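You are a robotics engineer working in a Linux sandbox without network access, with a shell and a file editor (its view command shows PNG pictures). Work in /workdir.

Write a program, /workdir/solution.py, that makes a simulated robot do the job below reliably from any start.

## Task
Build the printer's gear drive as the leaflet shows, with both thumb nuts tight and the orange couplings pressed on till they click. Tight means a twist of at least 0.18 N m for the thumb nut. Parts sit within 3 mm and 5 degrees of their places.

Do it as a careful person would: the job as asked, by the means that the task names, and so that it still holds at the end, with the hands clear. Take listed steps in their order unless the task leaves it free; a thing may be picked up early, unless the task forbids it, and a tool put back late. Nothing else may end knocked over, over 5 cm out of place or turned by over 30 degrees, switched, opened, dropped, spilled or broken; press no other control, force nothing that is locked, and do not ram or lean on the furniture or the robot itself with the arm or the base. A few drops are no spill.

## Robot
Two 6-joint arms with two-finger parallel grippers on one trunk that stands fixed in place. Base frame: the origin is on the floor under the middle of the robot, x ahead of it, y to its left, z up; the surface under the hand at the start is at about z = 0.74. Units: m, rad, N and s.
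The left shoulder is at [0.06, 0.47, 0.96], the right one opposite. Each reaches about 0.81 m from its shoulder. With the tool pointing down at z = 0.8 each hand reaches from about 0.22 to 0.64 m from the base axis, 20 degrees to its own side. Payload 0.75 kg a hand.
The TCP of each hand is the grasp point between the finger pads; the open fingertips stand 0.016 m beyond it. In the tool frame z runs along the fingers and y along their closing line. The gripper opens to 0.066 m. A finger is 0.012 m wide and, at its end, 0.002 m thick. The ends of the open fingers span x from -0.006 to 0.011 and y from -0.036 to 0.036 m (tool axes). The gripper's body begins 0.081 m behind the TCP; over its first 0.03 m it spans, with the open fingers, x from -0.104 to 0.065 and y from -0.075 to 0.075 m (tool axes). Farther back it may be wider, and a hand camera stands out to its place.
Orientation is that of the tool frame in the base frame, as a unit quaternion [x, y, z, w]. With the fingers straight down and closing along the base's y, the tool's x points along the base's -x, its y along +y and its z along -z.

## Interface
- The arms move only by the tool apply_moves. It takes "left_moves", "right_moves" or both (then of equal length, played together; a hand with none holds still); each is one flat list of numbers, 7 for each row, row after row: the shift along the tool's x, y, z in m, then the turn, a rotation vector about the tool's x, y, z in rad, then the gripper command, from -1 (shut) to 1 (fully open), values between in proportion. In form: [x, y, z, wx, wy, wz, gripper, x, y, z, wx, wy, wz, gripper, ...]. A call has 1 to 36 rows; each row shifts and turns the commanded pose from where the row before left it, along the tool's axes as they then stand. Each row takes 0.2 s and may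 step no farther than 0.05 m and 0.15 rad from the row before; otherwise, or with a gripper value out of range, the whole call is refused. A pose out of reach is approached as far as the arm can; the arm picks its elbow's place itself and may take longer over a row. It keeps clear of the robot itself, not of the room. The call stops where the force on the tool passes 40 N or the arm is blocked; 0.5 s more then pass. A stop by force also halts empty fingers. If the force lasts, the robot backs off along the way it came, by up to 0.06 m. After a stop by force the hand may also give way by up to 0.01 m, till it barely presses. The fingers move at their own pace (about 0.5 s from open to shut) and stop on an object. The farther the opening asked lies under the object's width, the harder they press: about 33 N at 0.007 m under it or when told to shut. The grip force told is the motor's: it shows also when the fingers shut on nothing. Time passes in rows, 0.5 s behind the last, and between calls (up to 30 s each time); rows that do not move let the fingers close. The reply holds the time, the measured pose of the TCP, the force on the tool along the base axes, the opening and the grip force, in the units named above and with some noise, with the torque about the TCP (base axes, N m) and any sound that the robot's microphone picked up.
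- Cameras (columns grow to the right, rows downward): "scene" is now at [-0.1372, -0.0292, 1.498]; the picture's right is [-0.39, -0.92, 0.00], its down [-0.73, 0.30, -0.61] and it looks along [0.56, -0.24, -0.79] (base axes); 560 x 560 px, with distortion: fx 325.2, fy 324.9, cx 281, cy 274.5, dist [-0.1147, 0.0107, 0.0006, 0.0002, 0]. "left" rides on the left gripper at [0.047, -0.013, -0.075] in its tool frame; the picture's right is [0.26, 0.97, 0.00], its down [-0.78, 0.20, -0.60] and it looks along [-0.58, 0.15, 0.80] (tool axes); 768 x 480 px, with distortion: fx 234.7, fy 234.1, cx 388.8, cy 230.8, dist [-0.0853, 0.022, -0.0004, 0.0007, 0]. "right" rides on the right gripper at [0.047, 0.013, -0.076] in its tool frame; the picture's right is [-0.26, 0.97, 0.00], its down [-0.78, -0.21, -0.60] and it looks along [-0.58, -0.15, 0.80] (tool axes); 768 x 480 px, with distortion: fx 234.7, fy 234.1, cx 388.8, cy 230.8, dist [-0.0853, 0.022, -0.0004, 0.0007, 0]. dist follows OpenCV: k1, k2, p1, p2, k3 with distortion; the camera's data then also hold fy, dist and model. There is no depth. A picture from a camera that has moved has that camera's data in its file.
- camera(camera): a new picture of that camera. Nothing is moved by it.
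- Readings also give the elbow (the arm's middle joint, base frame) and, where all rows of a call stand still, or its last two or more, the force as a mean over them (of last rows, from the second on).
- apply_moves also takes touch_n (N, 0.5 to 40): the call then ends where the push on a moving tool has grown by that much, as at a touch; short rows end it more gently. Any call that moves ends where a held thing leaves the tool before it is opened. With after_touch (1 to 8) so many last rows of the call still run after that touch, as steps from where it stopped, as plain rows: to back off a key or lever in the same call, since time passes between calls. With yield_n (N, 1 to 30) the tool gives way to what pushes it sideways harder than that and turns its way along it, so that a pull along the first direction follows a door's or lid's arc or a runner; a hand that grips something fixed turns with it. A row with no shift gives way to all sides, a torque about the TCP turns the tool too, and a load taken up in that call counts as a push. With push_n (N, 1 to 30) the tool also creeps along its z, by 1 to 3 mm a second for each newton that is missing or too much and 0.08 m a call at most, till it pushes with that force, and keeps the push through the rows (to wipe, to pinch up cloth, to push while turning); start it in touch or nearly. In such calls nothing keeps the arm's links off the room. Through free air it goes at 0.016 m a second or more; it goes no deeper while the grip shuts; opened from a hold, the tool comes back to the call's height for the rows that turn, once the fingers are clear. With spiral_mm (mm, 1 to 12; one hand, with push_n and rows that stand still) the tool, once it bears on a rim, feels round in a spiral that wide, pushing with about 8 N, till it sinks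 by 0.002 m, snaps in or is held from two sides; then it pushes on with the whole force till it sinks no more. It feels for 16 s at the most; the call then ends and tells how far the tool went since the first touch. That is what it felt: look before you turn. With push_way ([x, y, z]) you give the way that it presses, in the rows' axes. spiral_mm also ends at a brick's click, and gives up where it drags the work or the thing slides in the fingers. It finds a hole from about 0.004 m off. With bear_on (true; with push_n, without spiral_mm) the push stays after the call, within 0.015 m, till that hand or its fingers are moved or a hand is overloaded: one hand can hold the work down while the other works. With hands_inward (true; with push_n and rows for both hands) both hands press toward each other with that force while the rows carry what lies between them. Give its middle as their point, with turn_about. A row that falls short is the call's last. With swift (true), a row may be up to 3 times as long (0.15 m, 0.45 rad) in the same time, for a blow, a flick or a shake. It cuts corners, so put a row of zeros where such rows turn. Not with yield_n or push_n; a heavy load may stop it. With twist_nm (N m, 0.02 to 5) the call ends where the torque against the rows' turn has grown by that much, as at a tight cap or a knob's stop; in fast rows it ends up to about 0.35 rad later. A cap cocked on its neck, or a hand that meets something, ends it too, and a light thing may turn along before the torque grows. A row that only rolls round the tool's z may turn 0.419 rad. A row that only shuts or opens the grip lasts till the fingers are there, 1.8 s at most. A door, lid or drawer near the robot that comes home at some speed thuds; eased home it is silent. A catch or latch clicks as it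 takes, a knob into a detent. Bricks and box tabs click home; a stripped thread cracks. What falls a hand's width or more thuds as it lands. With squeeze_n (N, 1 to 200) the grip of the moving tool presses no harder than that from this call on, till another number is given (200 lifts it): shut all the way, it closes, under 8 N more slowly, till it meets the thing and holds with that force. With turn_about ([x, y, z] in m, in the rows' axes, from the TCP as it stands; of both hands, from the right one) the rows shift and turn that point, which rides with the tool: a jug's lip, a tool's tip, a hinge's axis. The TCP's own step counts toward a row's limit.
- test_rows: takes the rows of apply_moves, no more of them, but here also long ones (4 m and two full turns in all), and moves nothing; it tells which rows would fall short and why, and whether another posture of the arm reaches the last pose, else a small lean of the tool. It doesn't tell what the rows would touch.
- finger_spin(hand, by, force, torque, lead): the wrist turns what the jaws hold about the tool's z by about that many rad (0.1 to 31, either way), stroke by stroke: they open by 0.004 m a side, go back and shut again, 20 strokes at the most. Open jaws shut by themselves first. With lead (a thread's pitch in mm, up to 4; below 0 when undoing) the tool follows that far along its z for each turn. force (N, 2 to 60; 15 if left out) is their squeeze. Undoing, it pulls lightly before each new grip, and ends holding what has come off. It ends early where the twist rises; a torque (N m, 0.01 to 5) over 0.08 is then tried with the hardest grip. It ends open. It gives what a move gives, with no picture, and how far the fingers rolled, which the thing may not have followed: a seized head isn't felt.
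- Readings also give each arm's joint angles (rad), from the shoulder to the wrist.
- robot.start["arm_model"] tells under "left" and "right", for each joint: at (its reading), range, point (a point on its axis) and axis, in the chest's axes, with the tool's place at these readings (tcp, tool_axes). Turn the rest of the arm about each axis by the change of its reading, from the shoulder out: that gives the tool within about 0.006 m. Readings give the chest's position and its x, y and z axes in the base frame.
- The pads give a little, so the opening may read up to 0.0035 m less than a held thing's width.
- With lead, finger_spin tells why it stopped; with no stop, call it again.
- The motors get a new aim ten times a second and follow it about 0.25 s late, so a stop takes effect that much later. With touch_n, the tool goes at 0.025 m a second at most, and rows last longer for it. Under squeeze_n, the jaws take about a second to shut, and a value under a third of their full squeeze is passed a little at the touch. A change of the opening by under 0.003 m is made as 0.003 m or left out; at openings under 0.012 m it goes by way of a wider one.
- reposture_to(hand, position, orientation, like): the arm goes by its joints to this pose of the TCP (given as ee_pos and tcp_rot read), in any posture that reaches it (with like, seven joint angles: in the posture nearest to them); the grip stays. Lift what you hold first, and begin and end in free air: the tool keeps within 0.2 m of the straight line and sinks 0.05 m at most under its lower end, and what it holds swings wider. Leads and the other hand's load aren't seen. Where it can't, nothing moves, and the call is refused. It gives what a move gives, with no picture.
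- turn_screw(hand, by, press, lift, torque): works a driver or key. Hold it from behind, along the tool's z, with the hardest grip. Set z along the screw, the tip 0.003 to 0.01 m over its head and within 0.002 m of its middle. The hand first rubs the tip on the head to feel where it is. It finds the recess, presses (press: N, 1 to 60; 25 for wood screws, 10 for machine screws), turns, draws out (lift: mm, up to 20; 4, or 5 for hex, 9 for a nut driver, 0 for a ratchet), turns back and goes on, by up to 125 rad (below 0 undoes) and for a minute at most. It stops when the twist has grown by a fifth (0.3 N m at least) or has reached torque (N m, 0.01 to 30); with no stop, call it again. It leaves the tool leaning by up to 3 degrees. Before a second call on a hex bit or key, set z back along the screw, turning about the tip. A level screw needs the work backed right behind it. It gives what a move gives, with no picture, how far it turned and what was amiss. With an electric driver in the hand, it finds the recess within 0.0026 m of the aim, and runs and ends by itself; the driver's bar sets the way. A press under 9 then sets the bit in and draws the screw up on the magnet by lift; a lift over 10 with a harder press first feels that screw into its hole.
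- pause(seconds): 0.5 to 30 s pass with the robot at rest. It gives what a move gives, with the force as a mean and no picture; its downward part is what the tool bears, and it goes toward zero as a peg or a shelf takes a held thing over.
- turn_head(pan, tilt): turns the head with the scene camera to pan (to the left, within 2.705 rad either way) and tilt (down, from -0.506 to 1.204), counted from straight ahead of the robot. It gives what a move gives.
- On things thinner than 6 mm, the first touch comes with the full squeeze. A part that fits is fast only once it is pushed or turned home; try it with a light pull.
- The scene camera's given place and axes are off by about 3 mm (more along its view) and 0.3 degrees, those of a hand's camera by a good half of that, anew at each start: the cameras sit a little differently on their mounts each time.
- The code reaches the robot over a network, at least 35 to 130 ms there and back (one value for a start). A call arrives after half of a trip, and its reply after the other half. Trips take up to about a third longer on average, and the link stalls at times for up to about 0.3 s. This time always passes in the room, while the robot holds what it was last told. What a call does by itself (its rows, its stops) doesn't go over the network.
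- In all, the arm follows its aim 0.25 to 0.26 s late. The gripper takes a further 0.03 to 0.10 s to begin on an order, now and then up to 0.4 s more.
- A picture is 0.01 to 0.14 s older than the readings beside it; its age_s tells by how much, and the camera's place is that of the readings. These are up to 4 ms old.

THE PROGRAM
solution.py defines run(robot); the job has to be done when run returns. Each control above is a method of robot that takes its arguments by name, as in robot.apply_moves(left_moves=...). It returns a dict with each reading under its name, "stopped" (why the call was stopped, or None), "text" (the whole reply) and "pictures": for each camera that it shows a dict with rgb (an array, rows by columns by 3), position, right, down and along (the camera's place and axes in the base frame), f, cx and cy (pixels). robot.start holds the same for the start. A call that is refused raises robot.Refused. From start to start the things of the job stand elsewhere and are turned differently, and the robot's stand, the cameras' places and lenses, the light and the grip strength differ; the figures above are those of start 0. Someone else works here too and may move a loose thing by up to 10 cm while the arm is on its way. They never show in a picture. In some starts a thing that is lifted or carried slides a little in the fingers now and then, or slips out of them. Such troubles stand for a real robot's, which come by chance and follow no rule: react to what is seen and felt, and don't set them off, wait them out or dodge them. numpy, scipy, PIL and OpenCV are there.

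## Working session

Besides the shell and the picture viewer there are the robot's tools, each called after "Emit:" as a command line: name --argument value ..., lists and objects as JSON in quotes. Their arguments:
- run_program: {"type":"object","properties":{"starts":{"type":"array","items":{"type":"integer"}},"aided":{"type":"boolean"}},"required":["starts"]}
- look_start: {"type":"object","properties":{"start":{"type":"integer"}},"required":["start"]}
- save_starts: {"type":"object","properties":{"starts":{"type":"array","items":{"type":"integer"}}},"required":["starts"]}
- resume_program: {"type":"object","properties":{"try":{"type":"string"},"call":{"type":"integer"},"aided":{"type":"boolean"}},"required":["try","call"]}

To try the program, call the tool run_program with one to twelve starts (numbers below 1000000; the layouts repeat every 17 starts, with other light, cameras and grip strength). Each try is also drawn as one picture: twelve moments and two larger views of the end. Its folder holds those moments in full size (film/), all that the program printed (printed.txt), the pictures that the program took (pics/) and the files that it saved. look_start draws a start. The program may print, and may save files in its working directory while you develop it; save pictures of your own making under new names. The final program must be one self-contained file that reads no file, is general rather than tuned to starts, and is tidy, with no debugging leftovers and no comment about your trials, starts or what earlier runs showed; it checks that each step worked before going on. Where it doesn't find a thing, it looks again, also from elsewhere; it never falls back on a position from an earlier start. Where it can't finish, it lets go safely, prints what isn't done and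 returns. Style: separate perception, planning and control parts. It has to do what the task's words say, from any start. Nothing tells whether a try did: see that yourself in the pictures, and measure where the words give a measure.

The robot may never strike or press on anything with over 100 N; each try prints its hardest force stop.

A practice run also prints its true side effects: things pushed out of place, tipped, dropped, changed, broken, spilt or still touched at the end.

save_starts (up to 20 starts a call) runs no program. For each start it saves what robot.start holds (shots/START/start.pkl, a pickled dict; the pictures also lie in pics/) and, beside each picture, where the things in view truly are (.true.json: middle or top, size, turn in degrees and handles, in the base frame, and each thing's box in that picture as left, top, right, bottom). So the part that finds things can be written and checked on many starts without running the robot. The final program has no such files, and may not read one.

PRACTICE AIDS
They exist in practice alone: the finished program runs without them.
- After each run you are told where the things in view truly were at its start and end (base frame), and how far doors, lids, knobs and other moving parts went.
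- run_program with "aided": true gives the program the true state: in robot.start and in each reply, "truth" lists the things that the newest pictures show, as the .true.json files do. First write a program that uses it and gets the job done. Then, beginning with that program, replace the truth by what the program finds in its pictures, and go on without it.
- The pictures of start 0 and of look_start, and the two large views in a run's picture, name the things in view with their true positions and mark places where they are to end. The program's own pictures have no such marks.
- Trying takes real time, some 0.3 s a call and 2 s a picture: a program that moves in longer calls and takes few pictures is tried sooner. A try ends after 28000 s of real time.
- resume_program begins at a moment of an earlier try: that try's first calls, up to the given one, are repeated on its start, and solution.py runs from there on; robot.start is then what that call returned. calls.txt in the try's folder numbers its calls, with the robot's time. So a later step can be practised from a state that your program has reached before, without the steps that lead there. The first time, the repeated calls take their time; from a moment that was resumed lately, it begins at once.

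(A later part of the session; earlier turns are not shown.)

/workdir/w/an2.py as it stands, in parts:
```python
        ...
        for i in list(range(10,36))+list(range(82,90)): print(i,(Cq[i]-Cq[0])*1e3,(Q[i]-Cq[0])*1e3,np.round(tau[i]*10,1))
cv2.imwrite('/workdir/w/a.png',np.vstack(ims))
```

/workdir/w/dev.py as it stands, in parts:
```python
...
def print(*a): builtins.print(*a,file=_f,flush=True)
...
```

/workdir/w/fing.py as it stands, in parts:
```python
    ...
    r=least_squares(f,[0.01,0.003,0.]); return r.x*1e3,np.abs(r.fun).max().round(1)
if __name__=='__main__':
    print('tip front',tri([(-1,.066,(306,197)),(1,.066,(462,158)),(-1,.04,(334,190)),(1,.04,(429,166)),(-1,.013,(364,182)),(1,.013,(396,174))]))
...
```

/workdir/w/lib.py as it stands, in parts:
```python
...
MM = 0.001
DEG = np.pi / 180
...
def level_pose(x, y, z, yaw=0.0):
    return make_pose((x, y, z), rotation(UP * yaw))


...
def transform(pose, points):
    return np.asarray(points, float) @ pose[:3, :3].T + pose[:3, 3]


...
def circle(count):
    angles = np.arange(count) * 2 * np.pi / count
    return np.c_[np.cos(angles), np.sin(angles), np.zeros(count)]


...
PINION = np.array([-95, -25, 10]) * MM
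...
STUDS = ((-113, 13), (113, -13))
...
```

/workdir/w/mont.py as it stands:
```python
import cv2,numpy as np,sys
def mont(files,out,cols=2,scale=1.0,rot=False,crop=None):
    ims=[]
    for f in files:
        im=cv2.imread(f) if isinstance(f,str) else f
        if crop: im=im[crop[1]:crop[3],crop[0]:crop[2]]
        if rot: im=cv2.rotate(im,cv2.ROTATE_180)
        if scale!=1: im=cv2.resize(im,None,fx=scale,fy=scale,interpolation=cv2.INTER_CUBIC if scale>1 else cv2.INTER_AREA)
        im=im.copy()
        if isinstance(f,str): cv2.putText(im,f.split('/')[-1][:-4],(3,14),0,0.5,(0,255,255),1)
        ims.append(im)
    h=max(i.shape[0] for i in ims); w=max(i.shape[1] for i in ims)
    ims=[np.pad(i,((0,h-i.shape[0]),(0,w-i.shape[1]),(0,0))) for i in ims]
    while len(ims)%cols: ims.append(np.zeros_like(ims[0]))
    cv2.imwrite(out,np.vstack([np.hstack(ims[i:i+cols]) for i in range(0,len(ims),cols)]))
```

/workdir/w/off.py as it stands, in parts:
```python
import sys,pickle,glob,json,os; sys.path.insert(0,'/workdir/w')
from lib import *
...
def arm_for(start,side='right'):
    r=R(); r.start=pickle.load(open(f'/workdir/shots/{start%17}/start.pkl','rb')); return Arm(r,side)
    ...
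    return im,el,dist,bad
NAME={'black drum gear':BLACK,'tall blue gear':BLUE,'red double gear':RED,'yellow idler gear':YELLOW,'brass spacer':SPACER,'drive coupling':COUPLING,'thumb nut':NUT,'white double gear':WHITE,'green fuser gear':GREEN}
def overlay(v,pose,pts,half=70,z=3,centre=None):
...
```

```bash
cd /workdir; cat runs/012*/out.txt
```

```text
s 167.0 [ 449.9 -172.3  820.9] -2.889 [-0.6, -1.3, -2.4] [0.26, -0.2, -0.08] 0.0364 0.1 None None
shut 168.0 [ 449.6 -172.1  820.8] -2.896 [-1.5, -0.1, 0.5] [-0.11, -0.23, 0.02] 0.0241 32.9 None None
    [([0.463, -0.287, 0.778], -77.0), ([0.45, -0.174, 0.812], 38.0)]
fwd 179.6 [ 447.9 -172.4  820.6] 2.896 [0.9, 1.8, 0.1] [0.14, 0.2, -0.02] 0.0241 33.4 None None
    [([0.461, -0.287, 0.778], -76.0), ([0.447, -0.175, 0.811], 66.0)]
open 180.7 [ 448.1 -172.2  821.4] 2.901 [-7.3, -4.3, -2.6] [0.26, -0.18, -0.04] 0.036 0.0 None None
back 184.4 [ 449.1 -172.4  821.9] -2.894 [5.1, 4.3, -2.9] [-0.09, 0.25, -0.08] 0.036 0.1 None None
shut 185.3 [ 449.  -172.1  821.9] -2.896 [0.6, 0.4, 0.5] [0.22, 0.05, -0.02] 0.0241 33.0 None None
fwd 188.9 [ 448.9 -173.5  821.8] -1.401 [-0.6, 0.8, -0.3] [0.0, -0.17, -0.22] 0.0241 32.8 stopped in row 10 (right hand): the torque grew by the amount asked; the commanded pose is now the measured one None
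    [([0.462, -0.288, 0.778], -77.0), ([0.448, -0.175, 0.811], -19.0)]
clock: 188.9
left_ee_pos: [0.3448, 0.0731, 0.9728]
left_tcp_rot: [0.003, 1.0, 0.009, -0.003]
left_wrist_force: [0.2, -0.7, 1.2]
left_wrist_torque: [0.0, -0.02, 0.02]
left_width: 0.0659
left_grip_force: 0.0
left_joint angles: [0.949, 0.489, 0.0, 1.162, -0.003, 1.51, 0.944]
left_elbow: [0.1729, 0.313, 1.1971]
right_ee_pos: [0.4489, -0.1735, 0.8218]
right_tcp_rot: [0.866, -0.499, 0.017, 0.02]
right_wrist_force: [-0.6, 0.8, -0.3]
right_wrist_torque: [0.0, -0.17, -0.22]
right_width: 0.0241
right_grip_force: 32.8
right_joint angles: [0.67, 0.651, 0.0, 1.41, -0.052, 1.105, -1.401]
right_elbow: [0.2401, -0.328, 1.1628]
right joints allow a turn about the tool's z of: [4.363, -1.571]
chest position: [0.0, -0.0001, 0.9601]
chest axes: [[1.0, 0.0, 0.0], [0.0, 1.0, 0.0], [0.0, 0.0, 1.0]]
head pan, tilt: [-0.396, 0.913]
stopped in row 10 (right hand): the torque grew by the amount asked; the commanded pose is now the measured one
inc 189.8 [ 448.9 -173.5  821.9] -1.405 [-4.5, -1.9, 0.2] [0.24, -0.37, 0.12] 0.0241 33.0 None None
inc 190.5 [ 448.9 -173.5  821.9] -1.401 [-4.5, -5.3, -0.1] [0.33, -0.38, 0.28] 0.0241 33.4 None None
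inc 191.3 [ 448.9 -173.5  821.8] -1.372 [4.2, 2.9, 1.8] [-0.25, 0.14, 0.32] 0.0241 33.1 None None
inc 192.1 [ 448.8 -173.5  821.9] -1.342 [-6.1, -6.0, 1.0] [0.33, -0.42, 0.31] 0.0241 32.6 None None
    [([0.462, -0.288, 0.778], -77.0), ([0.448, -0.175, 0.811], -22.0)]
inc 192.9 [ 448.8 -173.4  821.8] -1.318 [4.5, 3.0, 1.3] [-0.24, 0.08, 0.4] 0.0241 33.1 None None
inc 193.9 [ 448.8 -173.4  821.8] -1.29 [-3.1, -2.5, 0.1] [0.29, -0.34, 0.34] 0.0241 33.0 None None
inc 194.8 [ 448.9 -173.4  821.8] -1.257 [2.3, 0.8, 1.5] [0.0, -0.06, 0.32] 0.0241 32.6 None None
inc 195.5 [ 448.8 -173.3  821.8] -1.229 [4.0, 2.4, 2.2] [-0.15, 0.07, 0.4] 0.0241 32.5 None None
    [([0.462, -0.288, 0.778], -77.0), ([0.448, -0.175, 0.811], -27.0)]
inc 196.4 [ 448.7 -173.3  821.8] -1.203 [0.5, -0.4, -0.1] [0.02, -0.17, 0.46] 0.0241 33.1 None None
inc 197.1 [ 448.7 -173.3  821.8] -1.178 [0.9, 0.6, -0.2] [-0.12, 0.06, 0.45] 0.0241 33.5 None None
inc 197.9 [ 448.7 -173.3  821.8] -1.147 [0.2, -0.9, 0.3] [-0.11, -0.02, 0.49] 0.0241 33.0 None None
inc 198.7 [ 448.7 -173.3  821.8] -1.121 [0.6, -0.8, -0.1] [0.03, -0.19, 0.48] 0.0241 33.3 None None
    [([0.462, -0.288, 0.778], -77.0), ([0.448, -0.175, 0.811], -31.0)]
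inc 199.5 [ 448.7 -173.4  821.8] -1.044 [1.3, 0.0, 1.6] [0.29, -0.34, 0.56] 0.0245 32.6 None None
inc 200.3 [ 448.7 -174.   821.8] -0.963 [-3.0, -3.5, 0.2] [0.15, -0.36, 0.57] 0.0245 33.0 None None
inc 201.1 [ 448.9 -174.9  821.8] -0.874 [1.8, 0.4, 3.5] [0.28, -0.15, 0.38] 0.0245 32.9 None None
inc 201.8 [ 448.3 -175.9  821.9] -0.775 [-1.1, -1.1, 2.6] [0.28, -0.1, 0.23] 0.0241 33.1 None None
    [([0.462, -0.288, 0.778], -77.0), ([0.449, -0.175, 0.811], -37.0)]
inc 202.7 [ 448.3 -176.3  821.9] -0.705 [-0.6, -0.4, 4.4] [0.13, -0.08, 0.34] 0.0238 33.3 None None
inc 203.5 [ 448.3 -176.6  821.8] -0.634 [-0.4, -1.0, 3.1] [0.02, -0.02, 0.41] 0.0238 32.5 None None
inc 204.2 [ 448.1 -177.1  821.8] -0.525 [1.8, -0.3, 5.6] [0.12, -0.16, 0.22] 0.0234 33.0 None None
inc 205.0 [ 447.8 -177.4  821.8] -0.452 [-0.5, -2.4, -0.8] [0.01, -0.14, 0.23] 0.023 33.3 None None
    [([0.462, -0.286, 0.778], -78.0), ([0.45, -0.173, 0.811], -38.0)]
inc 205.8 [ 447.3 -177.5  821.8] -0.36 [-4.8, -4.6, 5.2] [0.07, -0.16, 0.19] 0.022 32.8 None None
inc 206.6 [ 448.6 -176.5  821.8] -0.291 [-2.0, -1.2, 3.7] [-0.3, 0.11, 0.25] 0.0216 33.3 None None
inc 207.4 [ 448.2 -176.3  821.7] -0.222 [0.0, 0.4, 5.6] [0.13, -0.05, 0.33] 0.0209 32.9 None None
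inc 208.2 [ 447.7 -176.1  821.7] -0.147 [0.6, -0.2, 5.3] [0.04, -0.03, 0.41] 0.0209 33.0 None None
    [([0.464, -0.284, 0.778], -79.0), ([0.455, -0.171, 0.811], -40.0)]
    [([0.464, -0.284, 0.778], -79.0), ([0.455, -0.171, 0.811], -40.0)]
```

```bash
cd /workdir; cat w/plot.py; python3 - <<'E'
import sys; sys.path.insert(0,'w')
from off import *
T=pickle.load(open('w/truths.pkl','rb'))
print(type(T), type(T[0]), (T[0][0] if isinstance(T[0],list) else list(T[0].items())[0]))
E
```

```text
import cv2,numpy as np
def plot(series,title='',w=520,h=300):
    im=np.full((h,w,3),255,np.uint8); X=np.concatenate([np.asarray(s[0],float) for s in series]); Y=np.concatenate([np.asarray(s[1],float) for s in series])
    x0,x1,y0,y1=X.min(),X.max()+1e-9,Y.min(),Y.max()+1e-9
    px=lambda x,y:(int(45+(x-x0)/(x1-x0)*(w-55)),int(h-20-(y-y0)/(y1-y0)*(h-45)))
    for k in range(5):
        y=y0+(y1-y0)*k/4; cv2.putText(im,'%.3g'%y,(0,px(x0,y)[1]),0,.38,(0,0,0),1); cv2.line(im,px(x0,y),px(x1,y),(225,225,225))
        x=x0+(x1-x0)*k/4; cv2.putText(im,'%.3g'%x,(px(x,y0)[0]-14,h-4),0,.38,(0,0,0),1); cv2.line(im,px(x,y0),px(x,y1),(225,225,225))
    for s,c in zip(series,[(200,0,0),(0,0,220),(0,150,0),(0,140,220),(160,0,160),(100,100,100)]*9):
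        p=[px(x,y) for x,y in zip(s[0],s[1])]
        if len(s)<3: cv2.polylines(im,[np.array(p)],False,c,1,cv2.LINE_AA)
        for k in p: cv2.circle(im,k,2,c,-1)
    cv2.putText(im,title,(50,14),0,.5,(0,0,0),1); return im
<class 'dict'> <class 'list'> {'name': 'drive plate', 'centre': [0.464, -0.285, 0.778], 'size': [0.26, 0.11, 0.076], 'yaw': -78.0, 'tilt': 0, 'foot_top_z': [0.74, 0.816], 'box': [-42, 112, 190, 172]}
```

```bash
cd /workdir; cat > w/lay.py <<'E'
import sys; sys.path.insert(0,'/workdir/w')
from off import *
T=pickle.load(open('/workdir/w/truths.pkl','rb'))
COL={'black drum gear':(30,30,30),'tall blue gear':(220,60,0),'red double gear':(0,0,220),'yellow idler gear':(0,210,240),'brass spacer':(30,130,160),'drive coupling':(0,130,255),'thumb nut':(120,120,120),'white double gear':(200,200,200),'green fuser gear':(0,160,0)}
S=400
def px(x,y): return (int((0.35-y)*S),int((0.80-x)*S))
def draw(things,title=''):
    im=np.full((int(.72*S),int(1.15*S),3),255,np.uint8)
    for s in(.47,-.47):
        for r in (.3,.58): cv2.circle(im,px(.06,s),int(r*S),(200,220,200),1)
    for t in things:
        x,y=t['centre'][:2]
        if t['name'] in NAME: cv2.circle(im,px(x,y),int(NAME[t['name']].radius*S),COL[t['name']],-1)
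        else:
            P=level_pose(x,y,0,t['yaw']*DEG); h=np.array(t['size'][:2])/2
            c=transform(P,[(a*h[0],b*h[1],0) for a,b in((1,1),(1,-1),(-1,-1),(-1,1))])
            cv2.polylines(im,[np.array([px(*p[:2]) for p in c])],True,(0,0,0),1)
            if t['name']=='drive plate':
                for s in STUDS: cv2.circle(im,px(*transform(P,[s[0]*MM,s[1]*MM,0])[:2]),2,(0,0,0),-1)
                cv2.circle(im,px(*transform(P,PINION)[:2]),3,(0,180,220),-1)
    cv2.putText(im,title,(3,14),0,.5,(0,0,0),1); cv2.rectangle(im,(0,0),(im.shape[1]-1,im.shape[0]-1),(0,0,0))
    return im
if __name__=='__main__':
    mont([draw(T[k],str(k)) for k in range(17)],'/workdir/w/a.png',cols=4)
    for k in range(17):
        p=[t for t in T[k] if t['name']=='drive plate'][0]; P=level_pose(*p['centre'][:2],0,p['yaw']*DEG)
        st=transform(P,[(s[0]*MM,s[1]*MM,0) for s in STUDS])[:,:2]
        l=[t for t in T[k] if t['name']=='leaflet']
        print(k,len(T[k]),p['centre'][:2],p['yaw'],np.linalg.norm(st-[.06,-.47],axis=1),np.linalg.norm(st-[.06,.47],axis=1),l[0]['centre'] if l else None,l[0]['size'] if l else None,l[0]['yaw'] if l else None)
E
python3 w/lay.py
```

```text
0 16 [0.464, -0.285] -78.0 [0.49 0.42] [0.75 0.96] [0.735, -0.213, 0.873] [0.42, 0.193, 0.265] -91.0
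1 15 [0.533, -0.224] -98.0 [0.62 0.46] [0.77 0.92] None None None
2 16 [0.504, -0.17] 76.0 [0.45 0.63] [0.85 0.72] [0.757, -0.177, 0.873] [0.42, 0.193, 0.265] -89.0
3 15 [0.523, -0.155] 99.0 [0.51 0.63] [0.87 0.69] None None None
4 15 [0.5, -0.205] -94.0 [0.6  0.45] [0.73 0.89] None None None
5 15 [0.546, -0.149] 85.0 [0.51 0.67] [0.86 0.72] None None None
6 15 [0.515, -0.285] 96.0 [0.46 0.55] [0.98 0.79] None None None
7 15 [0.527, -0.161] 92.0 [0.5  0.64] [0.87 0.7 ] None None None
8 15 [0.494, -0.223] -100.0 [0.59 0.42] [0.75 0.9 ] None None None
9 15 [0.414, -0.101] -87.0 [0.6  0.43] [0.58 0.77] None None None
10 15 [0.557, -0.222] -101.0 [0.64 0.48] [0.79 0.92] None None None
11 16 [0.5, -0.18] -90.0 [0.61 0.46] [0.7  0.87] [0.787, -0.159, 0.873] [0.42, 0.193, 0.265] -94.0
12 16 [0.496, -0.106] -92.0 [0.66 0.49] [0.65 0.81] [0.77, -0.153, 0.873] [0.42, 0.193, 0.265] -86.0
13 16 [0.499, -0.271] 90.0 [0.43 0.55] [0.95 0.77] [0.727, -0.2, 0.873] [0.42, 0.193, 0.265] -88.0
14 15 [0.502, -0.209] -95.0 [0.6  0.45] [0.73 0.89] None None None
15 15 [0.5, -0.13] -90.0 [0.64 0.48] [0.67 0.83] None None None
16 15 [0.522, -0.229] -61.0 [0.54 0.52] [0.73 0.95] None None None
```

View /workdir/w/a.png

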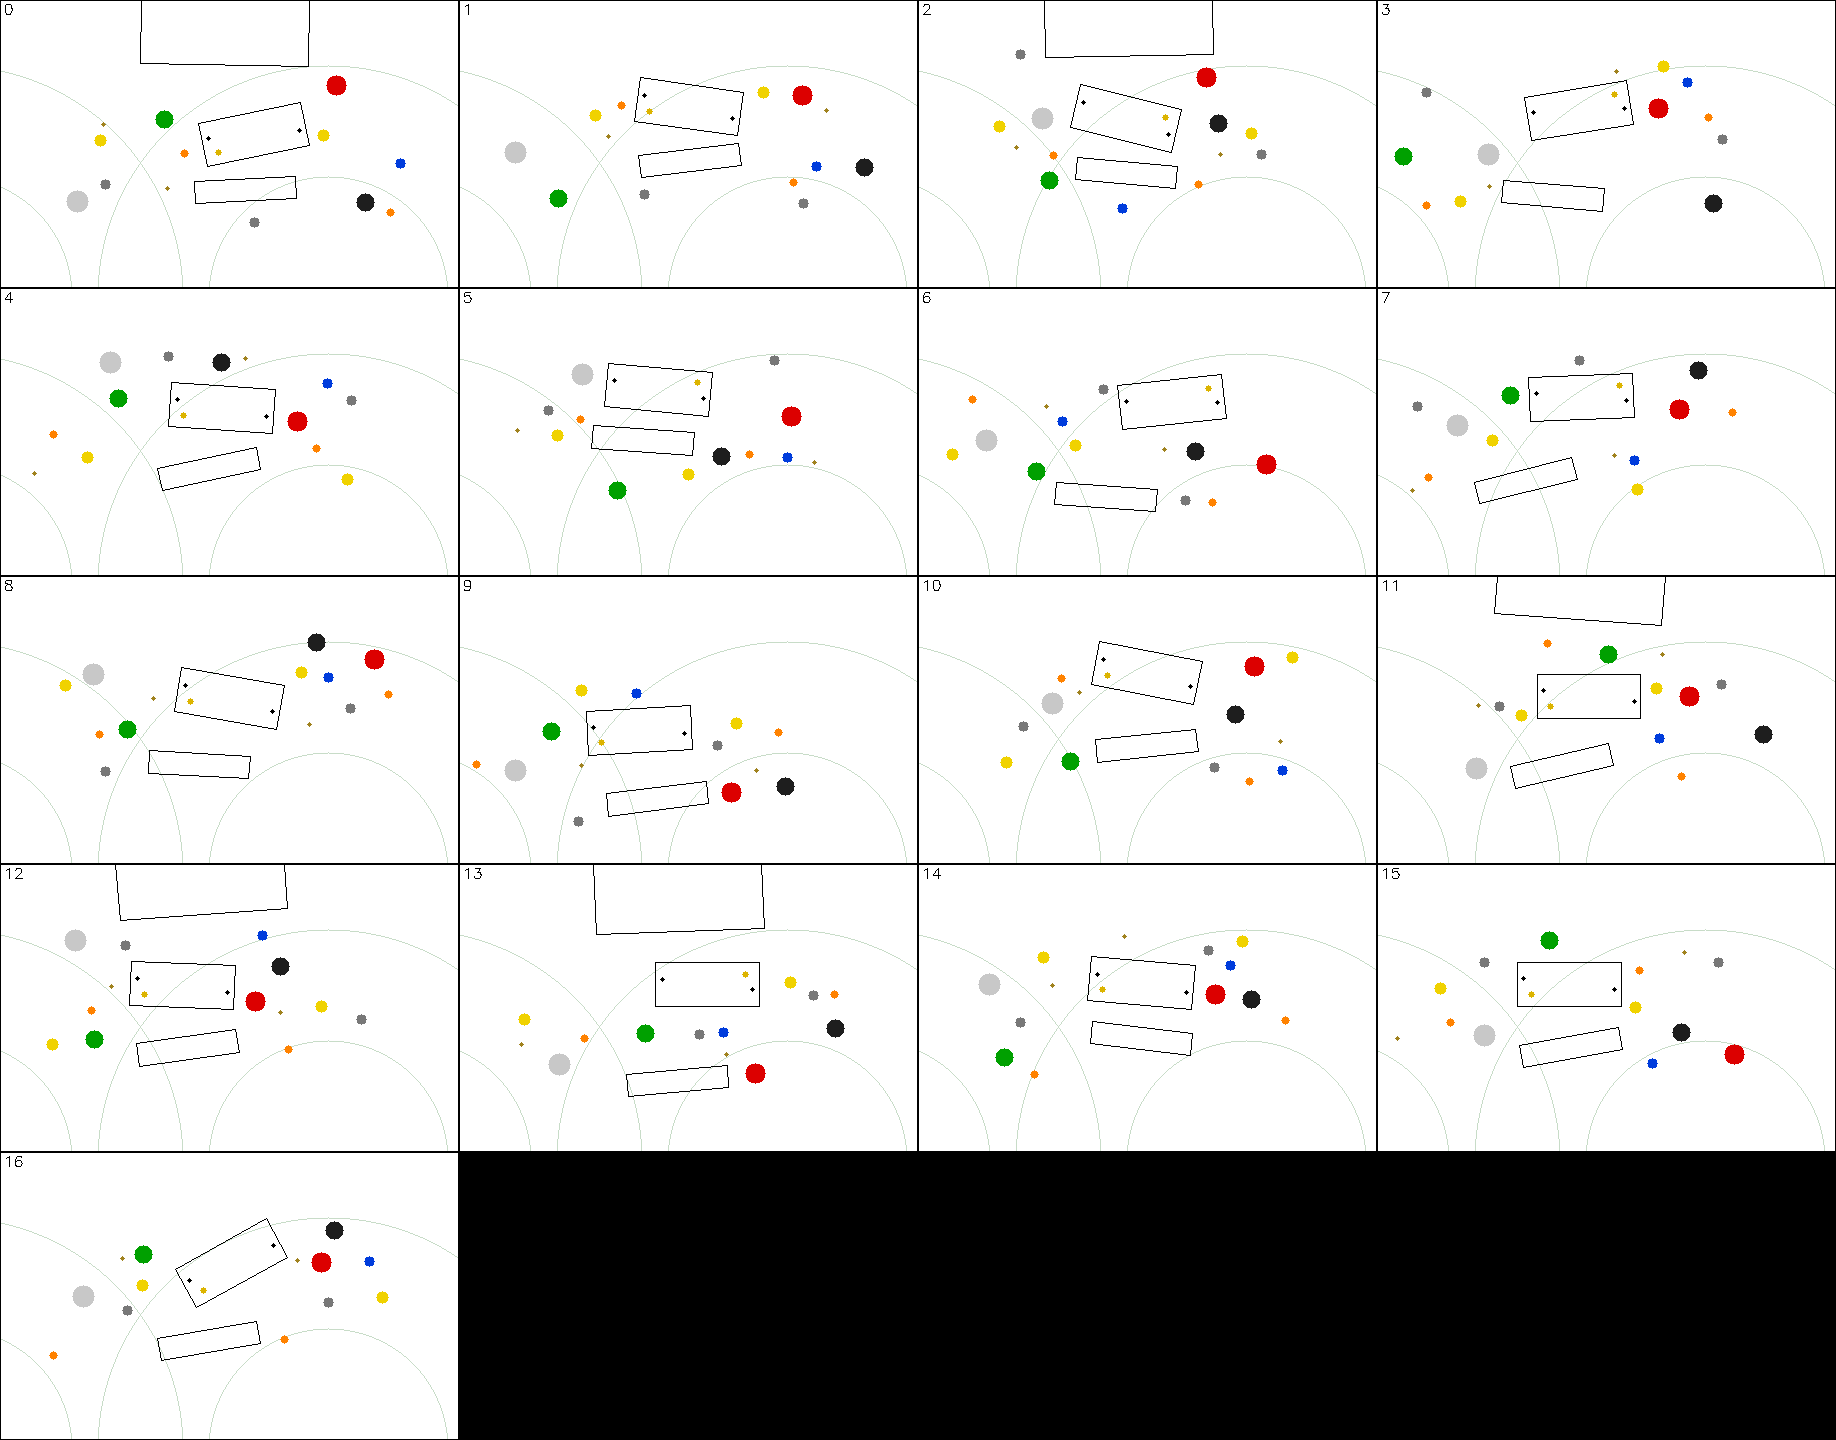

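```bash
cd /workdir; python3 - <<'E'
import sys; sys.path.insert(0,'w')
from off import *
mont([f'shots/{k}/pics/'+sorted(f for f in os.listdir(f'shots/{k}/pics') if f.endswith('scene.png'))[0] for k in range(17)],'w/a.png',cols=6,scale=.55)
mont([f'shots/{k}/pics/'+sorted(f for f in os.listdir(f'shots/{k}/pics') if f.endswith(s+'.png'))[0] for k in (2,5,9) for s in('left','right')],'w/b.png',cols=2,scale=.8,rot=True)
for k in range(17):
    s=pickle.load(open(f'shots/{k}/start.pkl','rb')); print(k,s['left_ee_pos'],s['right_ee_pos'],s['chest position'])
a=arm_for(0); print(a.chain.points,a.chain.span,a.chain.hand_length)
E
```

```text
0 [0.3447, 0.0733, 0.9727] [0.3648, -0.203, 1.0168] [0.0, -0.0001, 0.9601]
1 [0.3428, 0.0833, 1.031] [0.3, -0.1859, 1.083] [-0.0002, -0.0, 0.9601]
2 [0.3345, 0.1124, 1.0175] [0.4095, -0.2411, 0.9971] [-0.0002, 0.0001, 0.96]
3 [0.3396, 0.2435, 1.0353] [0.3367, -0.1023, 0.973] [-0.0, -0.0, 0.9601]
4 [0.3592, 0.2132, 1.0573] [0.2731, -0.0909, 1.0738] [0.0, -0.0001, 0.96]
5 [0.314, 0.1623, 1.0508] [0.329, -0.1266, 1.0154] [-0.0, -0.0001, 0.96]
6 [0.3353, 0.1072, 0.9734] [0.3137, -0.1624, 1.0651] [0.0001, 0.0002, 0.9601]
7 [0.261, 0.1243, 1.0908] [0.2753, -0.0829, 1.0577] [0.0, -0.0001, 0.9598]
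8 [0.2768, 0.0825, 1.0661] [0.3166, -0.1553, 1.0593] [-0.0, 0.0001, 0.96]
9 [0.3777, 0.2298, 1.0525] [0.2749, -0.0878, 1.0602] [-0.0001, -0.0002, 0.9599]
10 [0.3288, 0.1291, 0.9942] [0.308, -0.1737, 1.0653] [-0.0, 0.0, 0.96]
11 [0.2851, 0.0428, 1.0387] [0.4532, -0.3169, 1.0188] [-0.0, 0.0, 0.9601]
12 [0.3824, 0.2325, 1.0439] [0.3467, -0.0614, 0.9719] [0.0, 0.0001, 0.96]
13 [0.2734, 0.0949, 1.0761] [0.3515, -0.2247, 0.9958] [0.0002, -0.0001, 0.9601]
14 [0.2789, 0.0735, 1.0519] [0.3139, -0.1625, 1.0938] [0.0, 0.0003, 0.9598]
15 [0.3433, 0.2383, 1.057] [0.3446, -0.0691, 0.9933] [-0.0001, 0.0, 0.9599]
16 [0.2751, 0.0874, 1.0561] [0.3671, -0.1983, 1.0358] [0.0, -0.0, 0.9601]
[[ 0.06 -0.47  0.91]
 [ 0.06 -0.47  0.96]
 [ 0.14 -0.4   1.25]
 [ 0.29 -0.27  1.23]
 [ 0.37 -0.2   1.22]
 [ 0.37 -0.2   1.11]] 0.6058589689710069 0.19972536143414535
```

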